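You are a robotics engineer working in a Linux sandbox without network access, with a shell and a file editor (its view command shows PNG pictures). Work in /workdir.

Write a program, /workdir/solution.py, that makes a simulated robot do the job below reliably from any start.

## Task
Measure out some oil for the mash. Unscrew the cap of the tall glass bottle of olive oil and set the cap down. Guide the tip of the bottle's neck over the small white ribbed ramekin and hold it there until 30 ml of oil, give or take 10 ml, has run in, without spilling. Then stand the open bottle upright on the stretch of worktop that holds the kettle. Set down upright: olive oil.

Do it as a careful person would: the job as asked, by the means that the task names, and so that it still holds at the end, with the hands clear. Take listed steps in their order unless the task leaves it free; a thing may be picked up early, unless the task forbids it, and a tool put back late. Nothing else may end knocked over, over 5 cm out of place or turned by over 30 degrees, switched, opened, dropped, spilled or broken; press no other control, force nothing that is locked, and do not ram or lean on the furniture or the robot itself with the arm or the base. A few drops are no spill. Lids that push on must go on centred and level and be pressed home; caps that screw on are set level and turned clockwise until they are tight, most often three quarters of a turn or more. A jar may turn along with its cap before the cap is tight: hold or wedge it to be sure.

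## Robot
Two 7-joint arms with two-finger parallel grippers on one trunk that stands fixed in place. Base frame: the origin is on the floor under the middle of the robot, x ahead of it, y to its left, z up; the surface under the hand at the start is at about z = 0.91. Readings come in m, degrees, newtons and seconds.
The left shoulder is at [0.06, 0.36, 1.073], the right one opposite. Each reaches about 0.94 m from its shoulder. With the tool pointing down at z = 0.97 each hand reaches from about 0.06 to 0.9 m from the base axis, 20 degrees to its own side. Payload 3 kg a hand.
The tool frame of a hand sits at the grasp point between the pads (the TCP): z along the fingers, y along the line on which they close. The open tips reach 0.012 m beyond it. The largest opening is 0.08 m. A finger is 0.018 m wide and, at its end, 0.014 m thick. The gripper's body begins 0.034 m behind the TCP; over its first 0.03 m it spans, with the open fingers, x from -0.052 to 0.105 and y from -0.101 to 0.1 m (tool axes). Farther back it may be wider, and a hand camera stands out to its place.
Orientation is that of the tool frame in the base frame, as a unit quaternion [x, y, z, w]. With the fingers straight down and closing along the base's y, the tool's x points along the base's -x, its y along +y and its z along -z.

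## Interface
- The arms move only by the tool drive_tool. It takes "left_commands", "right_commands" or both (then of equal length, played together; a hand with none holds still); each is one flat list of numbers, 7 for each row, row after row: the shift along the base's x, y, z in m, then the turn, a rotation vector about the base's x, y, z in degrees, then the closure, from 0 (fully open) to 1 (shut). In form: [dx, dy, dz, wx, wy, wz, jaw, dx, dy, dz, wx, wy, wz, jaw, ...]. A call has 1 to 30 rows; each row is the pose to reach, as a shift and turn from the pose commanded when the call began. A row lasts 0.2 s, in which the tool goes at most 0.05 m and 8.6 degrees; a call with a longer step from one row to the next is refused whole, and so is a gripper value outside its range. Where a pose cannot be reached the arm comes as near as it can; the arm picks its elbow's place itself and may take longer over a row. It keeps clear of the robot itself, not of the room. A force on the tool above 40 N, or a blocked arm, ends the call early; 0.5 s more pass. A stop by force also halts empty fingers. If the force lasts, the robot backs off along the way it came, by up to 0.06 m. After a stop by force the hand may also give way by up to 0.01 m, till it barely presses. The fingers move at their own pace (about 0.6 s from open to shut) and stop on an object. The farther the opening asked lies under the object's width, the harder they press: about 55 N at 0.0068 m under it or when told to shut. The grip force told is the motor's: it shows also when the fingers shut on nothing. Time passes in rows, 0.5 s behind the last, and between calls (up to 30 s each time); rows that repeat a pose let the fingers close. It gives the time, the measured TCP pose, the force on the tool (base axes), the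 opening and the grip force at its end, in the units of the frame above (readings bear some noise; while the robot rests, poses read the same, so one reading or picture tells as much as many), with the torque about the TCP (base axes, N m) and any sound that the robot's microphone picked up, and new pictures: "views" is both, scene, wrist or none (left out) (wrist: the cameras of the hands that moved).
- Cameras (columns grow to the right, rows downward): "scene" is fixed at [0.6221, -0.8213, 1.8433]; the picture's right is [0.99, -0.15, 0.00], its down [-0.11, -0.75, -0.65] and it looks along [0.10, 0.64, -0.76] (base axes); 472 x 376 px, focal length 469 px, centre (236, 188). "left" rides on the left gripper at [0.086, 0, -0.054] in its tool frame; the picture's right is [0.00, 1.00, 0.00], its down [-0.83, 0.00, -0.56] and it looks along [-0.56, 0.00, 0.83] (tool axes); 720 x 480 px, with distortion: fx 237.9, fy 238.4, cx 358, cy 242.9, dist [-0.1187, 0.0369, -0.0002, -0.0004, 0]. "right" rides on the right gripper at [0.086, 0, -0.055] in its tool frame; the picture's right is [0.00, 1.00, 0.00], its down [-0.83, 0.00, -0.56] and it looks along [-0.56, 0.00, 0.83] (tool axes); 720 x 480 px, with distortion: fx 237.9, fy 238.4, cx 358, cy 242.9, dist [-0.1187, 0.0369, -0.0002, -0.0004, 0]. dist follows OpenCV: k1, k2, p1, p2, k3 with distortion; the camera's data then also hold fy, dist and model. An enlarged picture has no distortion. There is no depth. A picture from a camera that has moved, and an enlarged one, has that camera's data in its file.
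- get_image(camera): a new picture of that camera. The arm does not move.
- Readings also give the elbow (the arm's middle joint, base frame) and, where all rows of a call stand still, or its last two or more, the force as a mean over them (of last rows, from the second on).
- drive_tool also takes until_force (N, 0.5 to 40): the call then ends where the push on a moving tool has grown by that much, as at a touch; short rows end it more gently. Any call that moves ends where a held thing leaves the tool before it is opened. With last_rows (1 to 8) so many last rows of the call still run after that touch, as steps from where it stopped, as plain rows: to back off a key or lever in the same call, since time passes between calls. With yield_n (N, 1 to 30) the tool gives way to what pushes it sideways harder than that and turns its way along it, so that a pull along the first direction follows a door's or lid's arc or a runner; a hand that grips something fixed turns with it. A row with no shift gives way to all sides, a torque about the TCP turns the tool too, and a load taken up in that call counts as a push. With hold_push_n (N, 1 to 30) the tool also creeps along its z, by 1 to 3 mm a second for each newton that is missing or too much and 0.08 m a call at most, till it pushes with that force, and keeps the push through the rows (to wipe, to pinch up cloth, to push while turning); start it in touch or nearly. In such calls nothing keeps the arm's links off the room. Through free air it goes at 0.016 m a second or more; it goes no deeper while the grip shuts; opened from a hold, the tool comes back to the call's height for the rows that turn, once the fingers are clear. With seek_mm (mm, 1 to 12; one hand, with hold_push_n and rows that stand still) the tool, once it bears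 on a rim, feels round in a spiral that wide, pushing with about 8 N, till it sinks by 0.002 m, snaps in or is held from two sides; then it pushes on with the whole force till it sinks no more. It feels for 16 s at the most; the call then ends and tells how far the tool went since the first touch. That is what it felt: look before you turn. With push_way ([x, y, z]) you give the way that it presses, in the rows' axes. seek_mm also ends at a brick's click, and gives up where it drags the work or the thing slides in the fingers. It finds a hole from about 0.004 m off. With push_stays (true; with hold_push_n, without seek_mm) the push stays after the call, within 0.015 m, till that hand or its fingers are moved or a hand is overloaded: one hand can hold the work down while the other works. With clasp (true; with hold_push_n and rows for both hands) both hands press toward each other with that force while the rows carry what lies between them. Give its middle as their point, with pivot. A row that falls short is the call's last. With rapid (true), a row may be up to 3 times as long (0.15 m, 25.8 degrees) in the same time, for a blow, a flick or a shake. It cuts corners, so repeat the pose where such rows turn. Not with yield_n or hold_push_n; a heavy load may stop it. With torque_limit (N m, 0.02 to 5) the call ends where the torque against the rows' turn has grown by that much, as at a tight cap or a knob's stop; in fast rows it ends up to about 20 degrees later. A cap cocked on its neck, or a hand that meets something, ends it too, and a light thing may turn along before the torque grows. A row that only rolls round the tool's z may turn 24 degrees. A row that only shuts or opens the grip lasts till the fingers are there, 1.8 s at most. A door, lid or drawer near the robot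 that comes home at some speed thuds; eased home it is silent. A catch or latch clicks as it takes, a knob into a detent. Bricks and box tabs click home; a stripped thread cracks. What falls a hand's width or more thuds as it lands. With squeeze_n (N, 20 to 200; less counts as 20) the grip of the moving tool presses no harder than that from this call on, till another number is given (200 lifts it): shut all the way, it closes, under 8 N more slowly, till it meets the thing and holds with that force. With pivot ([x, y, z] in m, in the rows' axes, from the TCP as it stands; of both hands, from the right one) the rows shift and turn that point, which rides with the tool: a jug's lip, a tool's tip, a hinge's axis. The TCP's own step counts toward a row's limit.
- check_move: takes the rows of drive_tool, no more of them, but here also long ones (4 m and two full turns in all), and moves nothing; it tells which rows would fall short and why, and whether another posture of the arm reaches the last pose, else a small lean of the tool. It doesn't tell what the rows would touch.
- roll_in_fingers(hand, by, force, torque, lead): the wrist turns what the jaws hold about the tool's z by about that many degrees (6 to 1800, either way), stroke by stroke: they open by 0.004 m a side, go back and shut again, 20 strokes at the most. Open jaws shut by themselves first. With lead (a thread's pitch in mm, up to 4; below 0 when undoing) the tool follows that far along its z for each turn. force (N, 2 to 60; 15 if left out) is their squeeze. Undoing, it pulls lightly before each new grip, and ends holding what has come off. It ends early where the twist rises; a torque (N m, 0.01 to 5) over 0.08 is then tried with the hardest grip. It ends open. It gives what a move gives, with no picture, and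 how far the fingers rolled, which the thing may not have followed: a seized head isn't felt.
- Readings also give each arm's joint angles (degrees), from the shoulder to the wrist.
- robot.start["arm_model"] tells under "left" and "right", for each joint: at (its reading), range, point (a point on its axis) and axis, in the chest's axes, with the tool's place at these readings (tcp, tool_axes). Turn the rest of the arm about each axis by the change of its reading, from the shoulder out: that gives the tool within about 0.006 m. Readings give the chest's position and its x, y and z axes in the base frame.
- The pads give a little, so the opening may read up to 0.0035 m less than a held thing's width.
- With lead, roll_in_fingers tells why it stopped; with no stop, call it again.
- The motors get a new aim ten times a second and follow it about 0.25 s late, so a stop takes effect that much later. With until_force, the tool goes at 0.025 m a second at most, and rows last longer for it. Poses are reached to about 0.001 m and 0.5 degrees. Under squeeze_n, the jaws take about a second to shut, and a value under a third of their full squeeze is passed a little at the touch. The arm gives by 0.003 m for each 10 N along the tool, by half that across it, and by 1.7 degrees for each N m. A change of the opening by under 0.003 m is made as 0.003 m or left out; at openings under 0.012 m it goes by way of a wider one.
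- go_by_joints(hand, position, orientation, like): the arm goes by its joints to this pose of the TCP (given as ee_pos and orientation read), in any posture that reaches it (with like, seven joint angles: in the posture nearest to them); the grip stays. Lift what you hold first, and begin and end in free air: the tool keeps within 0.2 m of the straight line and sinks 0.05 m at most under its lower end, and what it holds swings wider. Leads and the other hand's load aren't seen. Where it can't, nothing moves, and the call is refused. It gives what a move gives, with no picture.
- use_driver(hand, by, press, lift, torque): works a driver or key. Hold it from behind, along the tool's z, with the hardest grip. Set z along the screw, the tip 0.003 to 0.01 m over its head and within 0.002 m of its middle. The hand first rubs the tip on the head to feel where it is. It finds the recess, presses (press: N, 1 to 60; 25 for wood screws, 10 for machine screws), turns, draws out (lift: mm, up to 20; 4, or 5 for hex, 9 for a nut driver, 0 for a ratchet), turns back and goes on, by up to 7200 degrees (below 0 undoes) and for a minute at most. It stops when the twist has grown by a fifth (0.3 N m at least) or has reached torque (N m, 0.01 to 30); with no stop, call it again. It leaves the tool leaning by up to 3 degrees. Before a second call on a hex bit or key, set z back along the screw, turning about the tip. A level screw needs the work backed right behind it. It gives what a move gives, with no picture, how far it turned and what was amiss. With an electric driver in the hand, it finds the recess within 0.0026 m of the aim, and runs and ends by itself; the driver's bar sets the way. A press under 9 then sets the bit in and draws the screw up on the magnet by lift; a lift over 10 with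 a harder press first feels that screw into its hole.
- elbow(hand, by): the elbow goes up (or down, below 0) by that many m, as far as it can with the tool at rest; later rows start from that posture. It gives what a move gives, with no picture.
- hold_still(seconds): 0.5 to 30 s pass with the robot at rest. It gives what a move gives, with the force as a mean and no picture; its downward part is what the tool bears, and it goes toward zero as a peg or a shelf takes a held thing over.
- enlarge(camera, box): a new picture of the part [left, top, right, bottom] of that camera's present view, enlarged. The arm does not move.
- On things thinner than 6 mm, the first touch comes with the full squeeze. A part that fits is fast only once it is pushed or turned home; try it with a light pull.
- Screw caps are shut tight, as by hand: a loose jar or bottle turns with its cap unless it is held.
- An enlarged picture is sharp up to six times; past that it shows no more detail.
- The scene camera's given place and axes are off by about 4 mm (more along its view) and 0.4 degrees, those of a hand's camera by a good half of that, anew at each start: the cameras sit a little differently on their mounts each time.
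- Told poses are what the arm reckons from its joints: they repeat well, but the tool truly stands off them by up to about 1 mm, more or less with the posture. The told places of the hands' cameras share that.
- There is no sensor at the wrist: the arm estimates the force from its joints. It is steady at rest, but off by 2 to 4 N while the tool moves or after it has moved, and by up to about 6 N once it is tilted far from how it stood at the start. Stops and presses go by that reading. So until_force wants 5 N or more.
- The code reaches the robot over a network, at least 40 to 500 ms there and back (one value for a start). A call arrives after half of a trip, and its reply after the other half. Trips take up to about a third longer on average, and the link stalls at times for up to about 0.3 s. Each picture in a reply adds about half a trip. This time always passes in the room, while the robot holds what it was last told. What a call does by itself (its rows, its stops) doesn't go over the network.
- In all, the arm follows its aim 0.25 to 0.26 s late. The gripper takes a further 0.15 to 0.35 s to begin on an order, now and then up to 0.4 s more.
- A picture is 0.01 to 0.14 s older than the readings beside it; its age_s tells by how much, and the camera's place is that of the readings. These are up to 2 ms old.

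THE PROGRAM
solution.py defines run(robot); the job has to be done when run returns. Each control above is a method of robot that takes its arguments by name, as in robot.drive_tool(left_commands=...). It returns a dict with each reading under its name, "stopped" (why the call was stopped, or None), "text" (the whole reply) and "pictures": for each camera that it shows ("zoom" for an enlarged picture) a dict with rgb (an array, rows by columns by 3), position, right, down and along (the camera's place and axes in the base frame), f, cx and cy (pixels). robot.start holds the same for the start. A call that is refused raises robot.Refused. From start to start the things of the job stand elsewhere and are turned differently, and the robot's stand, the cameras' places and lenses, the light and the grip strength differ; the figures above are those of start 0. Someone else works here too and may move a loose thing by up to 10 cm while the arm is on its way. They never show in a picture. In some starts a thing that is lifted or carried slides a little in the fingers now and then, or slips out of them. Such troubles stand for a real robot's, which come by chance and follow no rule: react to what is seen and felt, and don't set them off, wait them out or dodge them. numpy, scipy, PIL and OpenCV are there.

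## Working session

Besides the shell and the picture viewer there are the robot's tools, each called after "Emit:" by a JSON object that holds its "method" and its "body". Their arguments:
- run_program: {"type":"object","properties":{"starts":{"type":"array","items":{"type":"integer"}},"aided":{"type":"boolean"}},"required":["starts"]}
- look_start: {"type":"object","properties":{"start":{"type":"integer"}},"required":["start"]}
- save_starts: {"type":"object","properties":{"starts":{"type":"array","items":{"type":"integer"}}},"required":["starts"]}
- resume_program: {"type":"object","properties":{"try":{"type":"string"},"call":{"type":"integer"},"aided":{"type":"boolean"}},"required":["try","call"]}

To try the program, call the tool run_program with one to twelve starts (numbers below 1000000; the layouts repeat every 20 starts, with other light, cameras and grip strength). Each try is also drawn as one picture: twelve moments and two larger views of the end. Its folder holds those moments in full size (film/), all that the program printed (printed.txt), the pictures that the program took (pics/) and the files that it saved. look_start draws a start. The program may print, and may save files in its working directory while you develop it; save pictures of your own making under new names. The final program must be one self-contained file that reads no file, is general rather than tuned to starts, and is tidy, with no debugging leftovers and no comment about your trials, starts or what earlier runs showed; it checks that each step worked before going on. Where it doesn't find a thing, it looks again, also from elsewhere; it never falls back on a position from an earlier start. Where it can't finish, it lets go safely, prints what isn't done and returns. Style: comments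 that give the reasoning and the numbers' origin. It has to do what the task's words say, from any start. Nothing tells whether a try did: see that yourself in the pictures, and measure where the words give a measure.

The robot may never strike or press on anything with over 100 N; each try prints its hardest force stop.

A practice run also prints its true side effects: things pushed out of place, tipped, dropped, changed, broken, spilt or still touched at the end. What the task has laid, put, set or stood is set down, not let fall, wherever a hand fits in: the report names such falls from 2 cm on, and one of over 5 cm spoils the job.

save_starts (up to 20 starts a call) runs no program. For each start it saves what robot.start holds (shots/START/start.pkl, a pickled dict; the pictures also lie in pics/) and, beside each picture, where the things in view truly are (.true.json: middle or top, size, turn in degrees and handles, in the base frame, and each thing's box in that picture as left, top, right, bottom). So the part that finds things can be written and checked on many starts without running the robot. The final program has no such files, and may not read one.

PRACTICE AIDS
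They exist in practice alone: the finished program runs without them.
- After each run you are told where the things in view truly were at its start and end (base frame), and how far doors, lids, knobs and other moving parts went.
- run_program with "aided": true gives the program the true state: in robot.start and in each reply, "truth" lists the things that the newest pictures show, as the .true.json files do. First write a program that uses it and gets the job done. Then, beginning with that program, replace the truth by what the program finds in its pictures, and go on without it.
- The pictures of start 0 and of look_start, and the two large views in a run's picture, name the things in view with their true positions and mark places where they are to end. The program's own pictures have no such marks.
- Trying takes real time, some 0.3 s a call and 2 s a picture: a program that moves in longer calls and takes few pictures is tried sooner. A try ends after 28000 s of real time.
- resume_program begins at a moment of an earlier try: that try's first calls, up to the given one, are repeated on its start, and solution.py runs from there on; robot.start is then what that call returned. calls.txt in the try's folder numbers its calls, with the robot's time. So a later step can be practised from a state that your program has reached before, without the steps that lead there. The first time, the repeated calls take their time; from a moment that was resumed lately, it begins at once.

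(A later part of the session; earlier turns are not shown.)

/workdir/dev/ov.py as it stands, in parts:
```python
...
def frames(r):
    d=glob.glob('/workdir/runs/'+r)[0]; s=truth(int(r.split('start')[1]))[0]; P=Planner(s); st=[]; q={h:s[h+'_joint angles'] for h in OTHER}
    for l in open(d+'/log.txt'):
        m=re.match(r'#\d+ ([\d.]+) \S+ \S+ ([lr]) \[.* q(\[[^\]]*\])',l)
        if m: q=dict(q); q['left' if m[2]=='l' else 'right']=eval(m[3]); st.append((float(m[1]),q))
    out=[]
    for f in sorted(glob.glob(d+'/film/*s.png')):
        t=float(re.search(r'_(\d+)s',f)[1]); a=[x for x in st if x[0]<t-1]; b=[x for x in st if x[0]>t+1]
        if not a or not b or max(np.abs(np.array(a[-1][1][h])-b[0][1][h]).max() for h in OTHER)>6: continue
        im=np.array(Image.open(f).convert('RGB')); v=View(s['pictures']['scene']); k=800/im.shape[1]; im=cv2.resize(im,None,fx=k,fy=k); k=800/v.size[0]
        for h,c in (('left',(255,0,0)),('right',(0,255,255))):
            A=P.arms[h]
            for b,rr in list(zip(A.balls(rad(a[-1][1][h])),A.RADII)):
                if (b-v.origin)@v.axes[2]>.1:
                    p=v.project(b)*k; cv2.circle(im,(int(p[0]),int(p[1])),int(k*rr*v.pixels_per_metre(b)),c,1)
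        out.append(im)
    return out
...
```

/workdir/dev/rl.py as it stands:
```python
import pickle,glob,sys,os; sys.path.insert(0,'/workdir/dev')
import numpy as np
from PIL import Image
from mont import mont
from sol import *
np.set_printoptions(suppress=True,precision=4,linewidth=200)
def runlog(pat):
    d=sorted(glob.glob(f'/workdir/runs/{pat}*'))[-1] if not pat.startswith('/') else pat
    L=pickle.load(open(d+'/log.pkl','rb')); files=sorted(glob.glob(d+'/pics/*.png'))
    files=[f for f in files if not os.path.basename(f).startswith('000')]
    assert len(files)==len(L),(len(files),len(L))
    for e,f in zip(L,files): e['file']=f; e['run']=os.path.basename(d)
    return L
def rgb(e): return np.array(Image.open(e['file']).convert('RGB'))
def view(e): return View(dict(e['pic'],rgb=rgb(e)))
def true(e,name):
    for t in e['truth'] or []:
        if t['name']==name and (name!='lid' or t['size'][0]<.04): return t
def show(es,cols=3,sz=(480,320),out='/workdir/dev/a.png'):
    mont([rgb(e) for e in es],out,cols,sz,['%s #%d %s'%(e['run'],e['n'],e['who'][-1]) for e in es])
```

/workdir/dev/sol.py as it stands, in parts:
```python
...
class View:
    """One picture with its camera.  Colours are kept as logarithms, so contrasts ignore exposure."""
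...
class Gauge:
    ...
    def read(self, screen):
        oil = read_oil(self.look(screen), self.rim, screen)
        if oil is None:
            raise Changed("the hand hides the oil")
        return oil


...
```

View /workdir/dev/a.png

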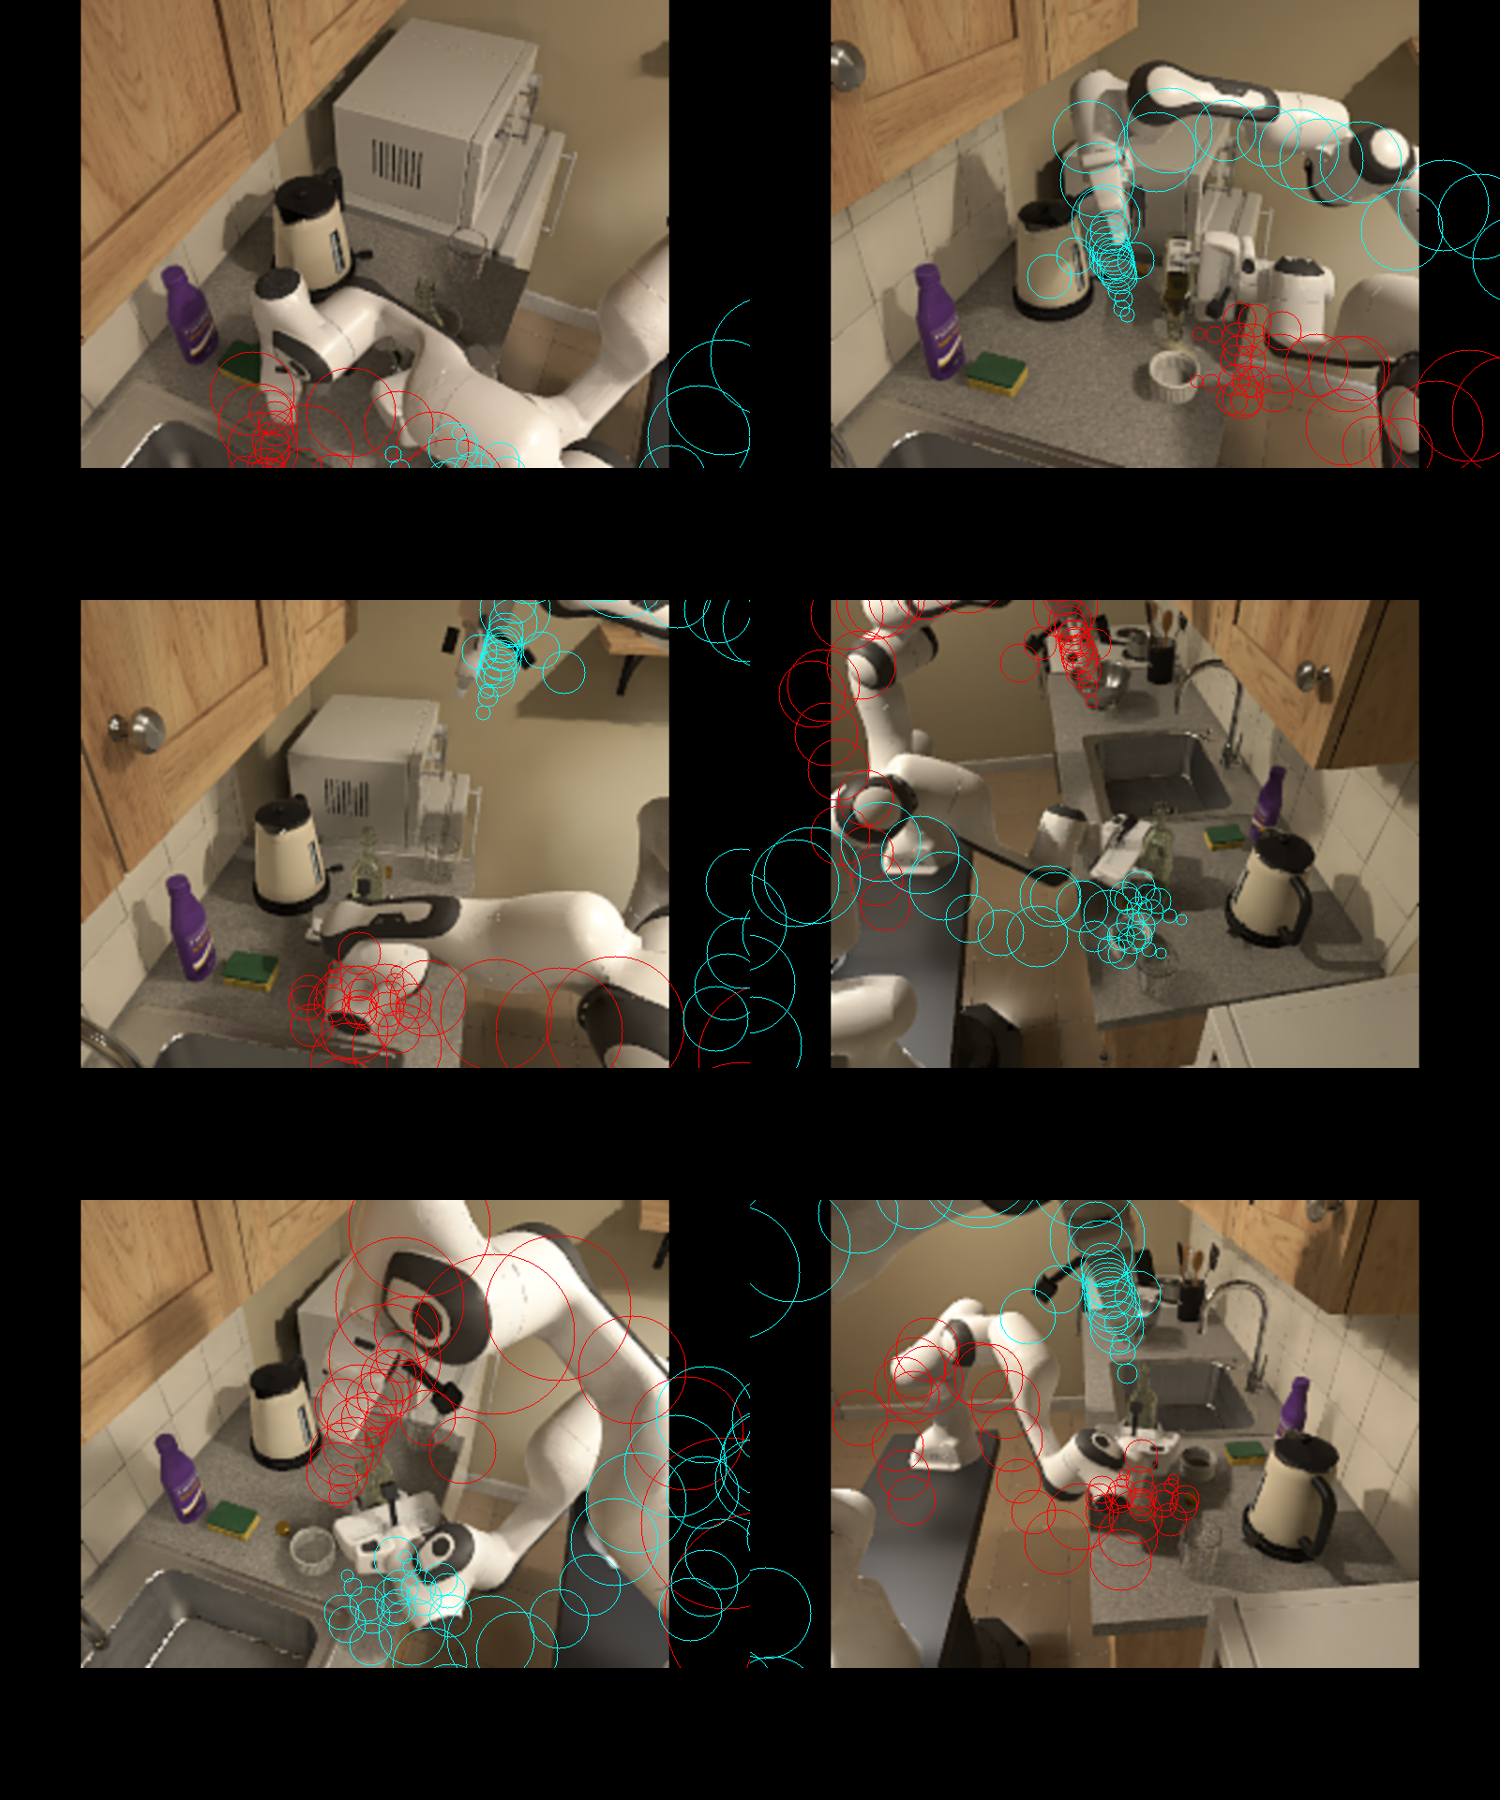

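```bash
cd /workdir; python3 - <<'EOF'
s=open('dev/ov.py').read()
s=s.replace("v=View(s['pictures']['scene']); k=800","v=View(s['pictures']['scene']); w=im.shape[0]*v.size[0]/v.size[1]; x0=int(round((im.shape[1]-w)/2)); im=np.ascontiguousarray(im[:,x0:x0+int(round(w))]); k=800")
open('dev/ov.py','w').write(s)
EOF
python3 dev/ov.py 025_start4 025_start2 025_start7 025_start9
```

```text
(no output)
```

View /workdir/dev/a.png

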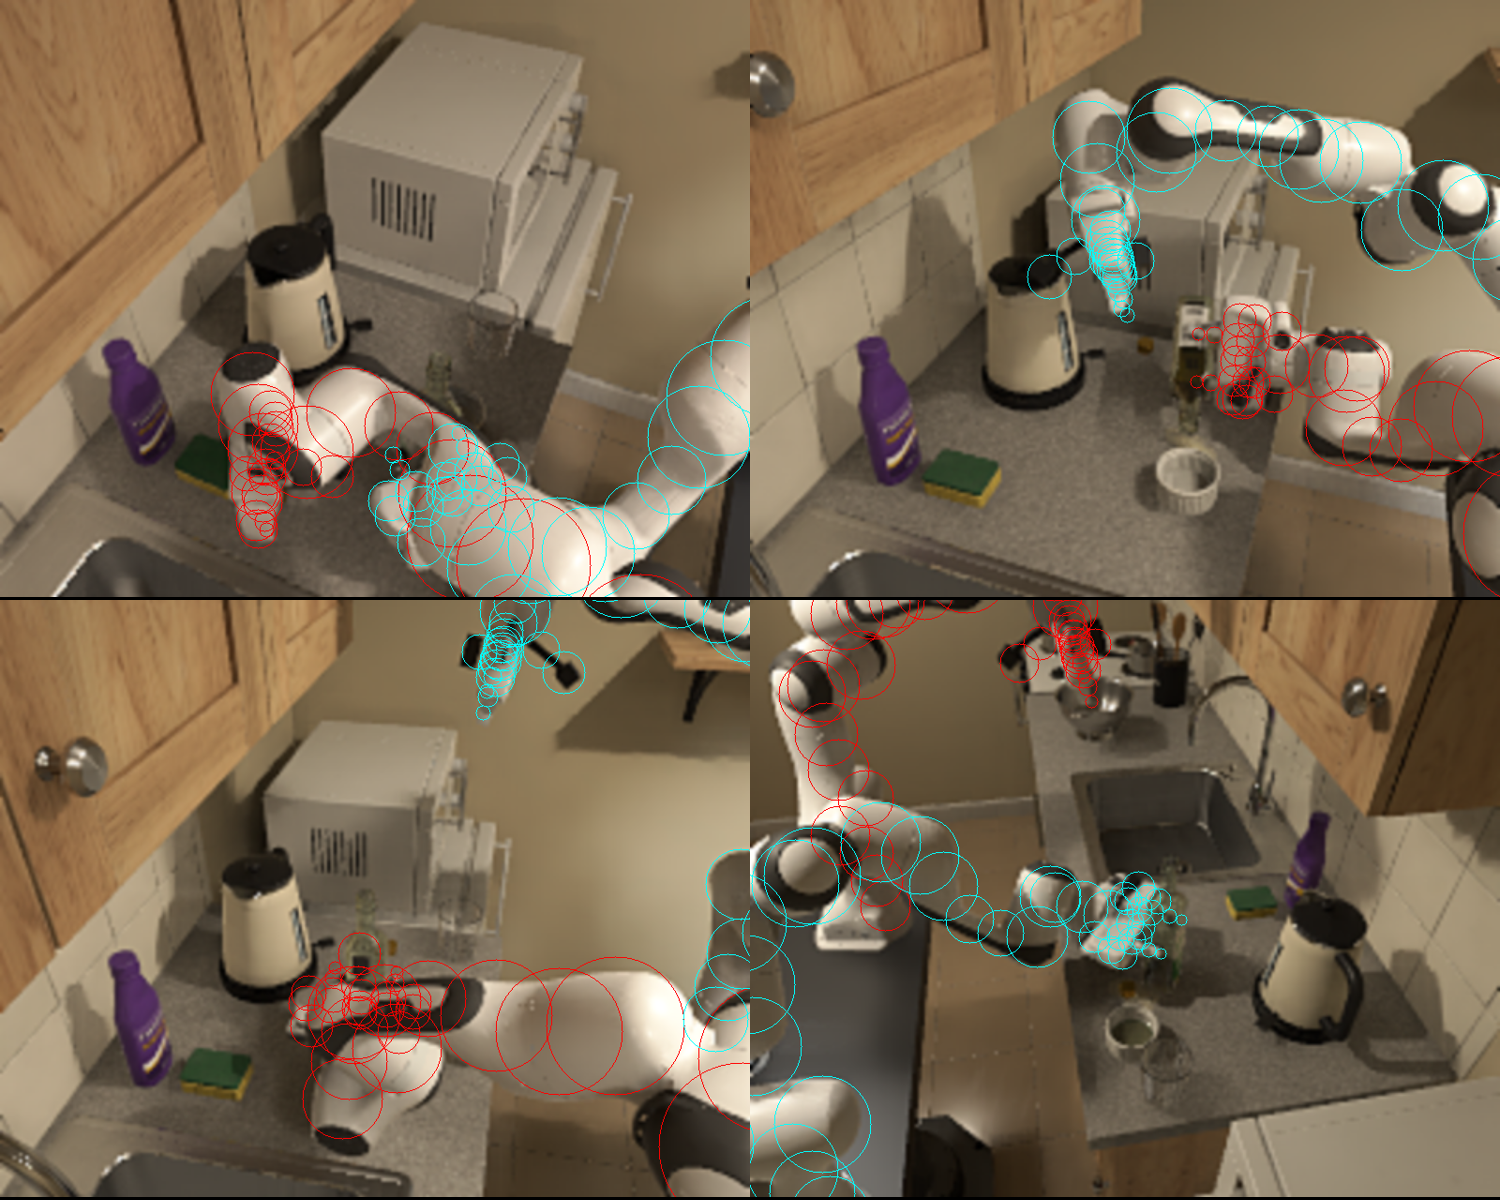

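```bash
cd /workdir; ls; wc -l dev/src/*; cat dev/build.sh; cat dev/src/00_head.py dev/src/10_geom.py dev/src/20_arm.py
```

```text
dev
pics
runs
shots
solution.py
start0
   47 dev/src/00_head.py
   59 dev/src/10_geom.py
  113 dev/src/20_arm.py
   76 dev/src/30_world.py
  360 dev/src/40_vision.py
  449 dev/src/50_plan.py
  111 dev/src/60_rig.py
  571 dev/src/70_job.py
 1786 total
#!/bin/sh
# dev build: sources + logging shim -> solution.py ; "final" leaves the shim and DEV lines out
cd /workdir; cat dev/src/*.py > dev/sol.py
if [ "$1" = final ]; then grep -v DEV dev/sol.py > solution.py; else cat dev/sol.py dev/shim.py > solution.py; fi
python3 -c "import ast;ast.parse(open('/workdir/solution.py').read())"
"""Measure 30 ml of olive oil into the ramekin and stand the open bottle on the kettle's worktop.

One hand holds the square bottle by its flats.  The other unscrews the cap, sets it down and then
serves as the eye: it watches the oil's edge climb the ramekin's wall while the first hand rolls
its wrist.  Every move is first played through on a model of both arms and the kitchen.

Lengths are in metres in the base frame, angles in radians unless a name or comment says degrees.
"""
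from dataclasses import dataclass, replace

import cv2
import numpy as np
from scipy.optimize import least_squares
from scipy.spatial.transform import Rotation

rad = np.radians
UP = np.array([0.0, 0.0, 1.0])
OTHER = {"left": "right", "right": "left"}

DOSE = 30.0                     # millilitres
DRIFT = 0.12                    # how far a loose thing may have been moved: 10 cm and the error of seeing

# ---- Sizes of the things, as measured.  Heights are above the worktop. ----
TOP = 0.91                      # the worktop's height
BOTTLE_HALF = 0.031             # half the width across the flats
SHOULDER, BOTTLE_HEIGHT = 0.2, 0.288
CAP_RADIUS, CAP_TOP = 0.0165, 0.291
RAMEKIN_RADIUS, RAMEKIN_HEIGHT = 0.0445, 0.046
RAMEKIN_BORE, RAMEKIN_FLOOR = 0.0375, 0.0078    # inside: 30 ml stand 6.8 mm deep
RIM_BEAD = 0.0026               # radius of the rim's round section
TUMBLER_RADIUS, TUMBLER_HEIGHT = 0.039, 0.092

# ---- How things are held and carried. ----
BACK_OFF = 0.07                 # from here the open finger tips are 35 mm clear of the glass
CARRY_LIFT = 0.035              # low, so that the bottle lands on its foot if it slips
POUR_HEIGHT = 0.122             # of the TCP; the rolled hand reaches 0.101 m below it
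STREAM_THROW = 0.008            # the stream lands about this far beyond the middle of the mouth
CAP_GRIP_HEIGHT = 0.286         # the cap's edge then stands 3 mm out of the finger tips
ENOUGH_ROOM = 0.014             # the gap that a plan should leave: things are seen to about 5 mm


class Failed(Exception):
    """A step cannot be done; the text says why."""


class Changed(Exception):
    """The scene is no longer what the plan assumed, so the step has to be planned anew."""


# =================================================================================================
# Geometry
# =================================================================================================

def wrap(angle, period=2 * np.pi):
    return (angle + period / 2) % period - period / 2


def unit(vectors):
    return vectors / np.linalg.norm(vectors, axis=-1, keepdims=True)


def heading(azimuth):
    azimuth = np.asarray(azimuth, float)
    return np.stack([np.cos(azimuth), np.sin(azimuth), np.zeros_like(azimuth)], -1)


def at_height(xy, height):
    """Points that high above the worktop."""
    xy = np.asarray(xy, float)[..., :2]
    return np.concatenate([xy, np.broadcast_to(TOP + height, xy.shape[:-1])[..., None]], -1)


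def tool_axes(azimuth, pitch=0.0, roll=0.0):
    """Tool axes (columns) for fingers that point to that azimuth and that far below level.

    Without roll the camera is on top.  The tool's x is then the axis of a held upright bottle, so
    the roll of a level hand is the bottle's tilt.
    """
    azimuth, pitch, roll = np.broadcast_arrays(azimuth, pitch, roll)
    cos, sin = np.cos(pitch)[..., None], np.sin(pitch)[..., None]
    z = heading(azimuth) * cos - UP * sin
    top = heading(azimuth) * sin + UP * cos
    x = top * np.cos(roll)[..., None] + np.cross(z, top) * np.sin(roll)[..., None]
    return np.stack([x, np.cross(z, x), z], -1)


def turn_between(axes_from, axes_to):
    """Rotation vector, in the base frame, that takes one orientation to the other."""
    return Rotation.from_matrix(axes_to @ np.swapaxes(axes_from, -1, -2)).as_rotvec()


def straight(start, end, step=0.02, turn=rad(6)):
    """Poses (position, axes) along the straight way between two poses, without the first."""
    (p0, r0), (p1, r1) = start, end
    vector = turn_between(r0, r1)
    count = int(np.ceil(max(1, np.linalg.norm(p1 - p0, axis=-1).max() / step,
                            np.linalg.norm(vector, axis=-1).max() / turn)))
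    return [(p0 + (p1 - p0) * k / count, Rotation.from_rotvec(vector * k / count).as_matrix() @ r0)
            for k in range(1, count + 1)]


def gap_between(balls, radii, other_balls, other_radii):
    """Least gap between two sets of balls; leading axes broadcast."""
    square = ((balls ** 2).sum(-1)[..., :, None] + (other_balls ** 2).sum(-1)[..., None, :]
              - 2 * balls @ np.swapaxes(other_balls, -1, -2))
    return (np.sqrt(np.maximum(square, 0)) - radii[:, None] - other_radii).min((-1, -2))


# =================================================================================================
# The arms: kinematics and a hull of balls
# =================================================================================================

# Balls (x, y, z, radius) in the tool frame: open fingers, palm, camera on its bracket, flange.
HAND_BALLS = np.array(
    [(0, y, z, r) for y in (-0.047, 0.047) for z, r in ((0.001, 0.011), (-0.022, 0.014))]
    + [(0, y, z, 0.026) for y in (-0.077, -0.04, 0, 0.04, 0.077) for z in (-0.058, -0.08)]
    + [(-0.028, 0, -0.062, 0.025), (0.05, 0, -0.085, 0.025), (0.088, 0, -0.066, 0.03)]
    + [(0, -0.06, -0.122, 0.03), (0, 0.06, -0.122, 0.03), (0, 0, -0.125, 0.047),
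       (0, 0, -0.18, 0.05), (0, 0, -0.24, 0.05)])
# The forearm as balls (back from the wrist, out along joint 6, radius): it passes the wrist on one side.
FOREARM_BALLS = np.array([(0, 0, 0.055), (0, 0.075, 0.055), (0.07, 0.085, 0.04), (0.13, 0.075, 0.04),
                          (0.19, 0.035, 0.055), (0.24, 0, 0.06), (0.3, 0, 0.06)])
CAMERA_PLACE = np.array([0.086, 0.0, -0.054])
CAMERA_AXES = np.array([[0.0, 1.0, 0.0], [-0.83, 0.0, -0.56], [-0.56, 0.0, 0.83]])   # right, down, along


def place(balls, position, axes):
    """Centres in the base frame of balls that ride with the tool."""
    return position[..., None, :] + balls[:, :3] @ np.swapaxes(axes, -1, -2)


class Arm:
    """One arm, from robot.start["arm_model"].  All methods work on many postures at once."""

    RADII = np.concatenate([HAND_BALLS[:, 3], FOREARM_BALLS[:, 2], np.full(10, 0.063)])
    HAND = slice(0, 17)                 # balls ahead of the flange ...
    FAR_FROM_HAND = slice(-14, None)    # ... and those of the same arm that they can run into
    BEHIND_HAND = slice(len(HAND_BALLS), None)

    def __init__(self, start, hand):
        model = start["arm_model"][hand]
        chest, origin = np.array(start["chest axes"]).T, np.array(start["chest position"])
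        self.zero = rad(model["at"])
        self.low, self.high = rad(model["range"]).T
        # The controller swings the elbow about near a joint's end and near the stretched elbow,
        # and towards 150 degrees of joint 6 the hand folds against the forearm.
        self.low[3], self.high[5] = rad(15), rad(150)
        self.points = np.array(model["point"]) @ chest.T + origin
        self.axes = np.array(model["axis"]) @ chest.T
        self.axes /= np.linalg.norm(self.axes, axis=1, keepdims=True)
        self.tcp = chest @ model["tcp"] + origin
        self.tool = Rotation.from_matrix(chest @ np.array(model["tool_axes"]).T).as_matrix()
        self.mirror = -1 if hand == "left" else 1       # the left arm is the right one's mirror image
        self.skew = np.cross(np.eye(3), self.axes[:, None])

    def chain(self, q):
        """TCP, tool axes, and a point on and the direction of each joint's axis."""
        angle = (q - self.zero)[..., None, None]
        turns = np.eye(3) + np.sin(angle) * self.skew + (1 - np.cos(angle)) * (self.skew @ self.skew)
        turn, shift = np.broadcast_to(np.eye(3), q.shape[:-1] + (3, 3)), 0.0
        points, axes = [], []
        for j in range(7):
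            points.append(turn @ self.points[j] + shift)
            axes.append(turn @ self.axes[j])
            turn = turn @ turns[..., j, :, :]
            shift = points[-1] - turn @ self.points[j]
        return turn @ self.tcp + shift, turn @ self.tool, np.stack(points, -2), np.stack(axes, -2)

    def pose(self, q):
        return self.chain(q)[:2]

    def balls(self, q):
        tcp, tool, points, axes = self.chain(q)
        shoulder, upper, elbow, wrist = (points[..., [j], :] for j in (1, 2, 3, 4))
        forearm = axes[..., [4], :]
        forearm = forearm * np.sign(((wrist - elbow) * forearm).sum(-1, keepdims=True))
        sides = np.array([[-1.0], [1.0]])
        return np.concatenate([
            place(HAND_BALLS, tcp, tool),
            wrist - FOREARM_BALLS[:, [0]] * forearm + FOREARM_BALLS[:, [1]] * self.mirror * axes[..., [5], :],
            elbow + 0.05 * sides * axes[..., [3], :],
            shoulder + (upper - shoulder) * np.array([[0.85], [0.6], [0.35]]),
            shoulder + 0.07 * sides * axes[..., [1], :],
            shoulder - UP * np.array([[0.1], [0.18], [0.26]])], -2)

    def room_in_joints(self, q):
        return np.minimum(q - self.low, self.high - q).min(-1)

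    def step(self, q, position, axes, damping):
        """The least joint motion towards a pose, which is how the controller moves, and the miss."""
        tcp, tool, points, joint_axes = self.chain(q)
        lever = 0.3   # metres that one radian counts for
        miss = np.concatenate([position - tcp, lever * turn_between(tool, axes)], -1)
        columns = np.concatenate([np.cross(joint_axes, tcp[..., None, :] - points), lever * joint_axes], -1)
        normal = np.swapaxes(columns, -1, -2) @ columns + damping * np.eye(6)
        change = (columns @ np.linalg.solve(normal, miss[..., None]))[..., 0]
        change *= np.minimum(1, 0.4 / (np.abs(change).max(-1, keepdims=True) + 1e-9))
        return change, np.linalg.norm(miss, axis=-1)

    def solve(self, position, axes, seeds):
        """Postures at the poses, one from each seed, and which of them got there."""
        q, edge = seeds, rad(12)
        for _ in range(40):
            change, miss = self.step(q, position, axes, 3e-4)
            q = np.clip(q + change, self.low + edge, self.high - edge)
        return q, miss < 3e-4

    def follow(self, q, poses):
        """Postures along tool poses as drive_tool will take them, and which can keep to the way."""
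        trail, good = [], np.ones(q.shape[:-1], bool)
        for position, axes in poses:
            before = q
            for _ in range(2):
                change, miss = self.step(q, position, axes, 1e-5)
                q = q + change
            # A joint that runs three times as fast as the tool turns marks a singular posture.
            good &= (miss < 0.004) & (np.abs(q - before).max(-1) < rad(18))
            trail.append(q)
        return np.array(trail), good
```

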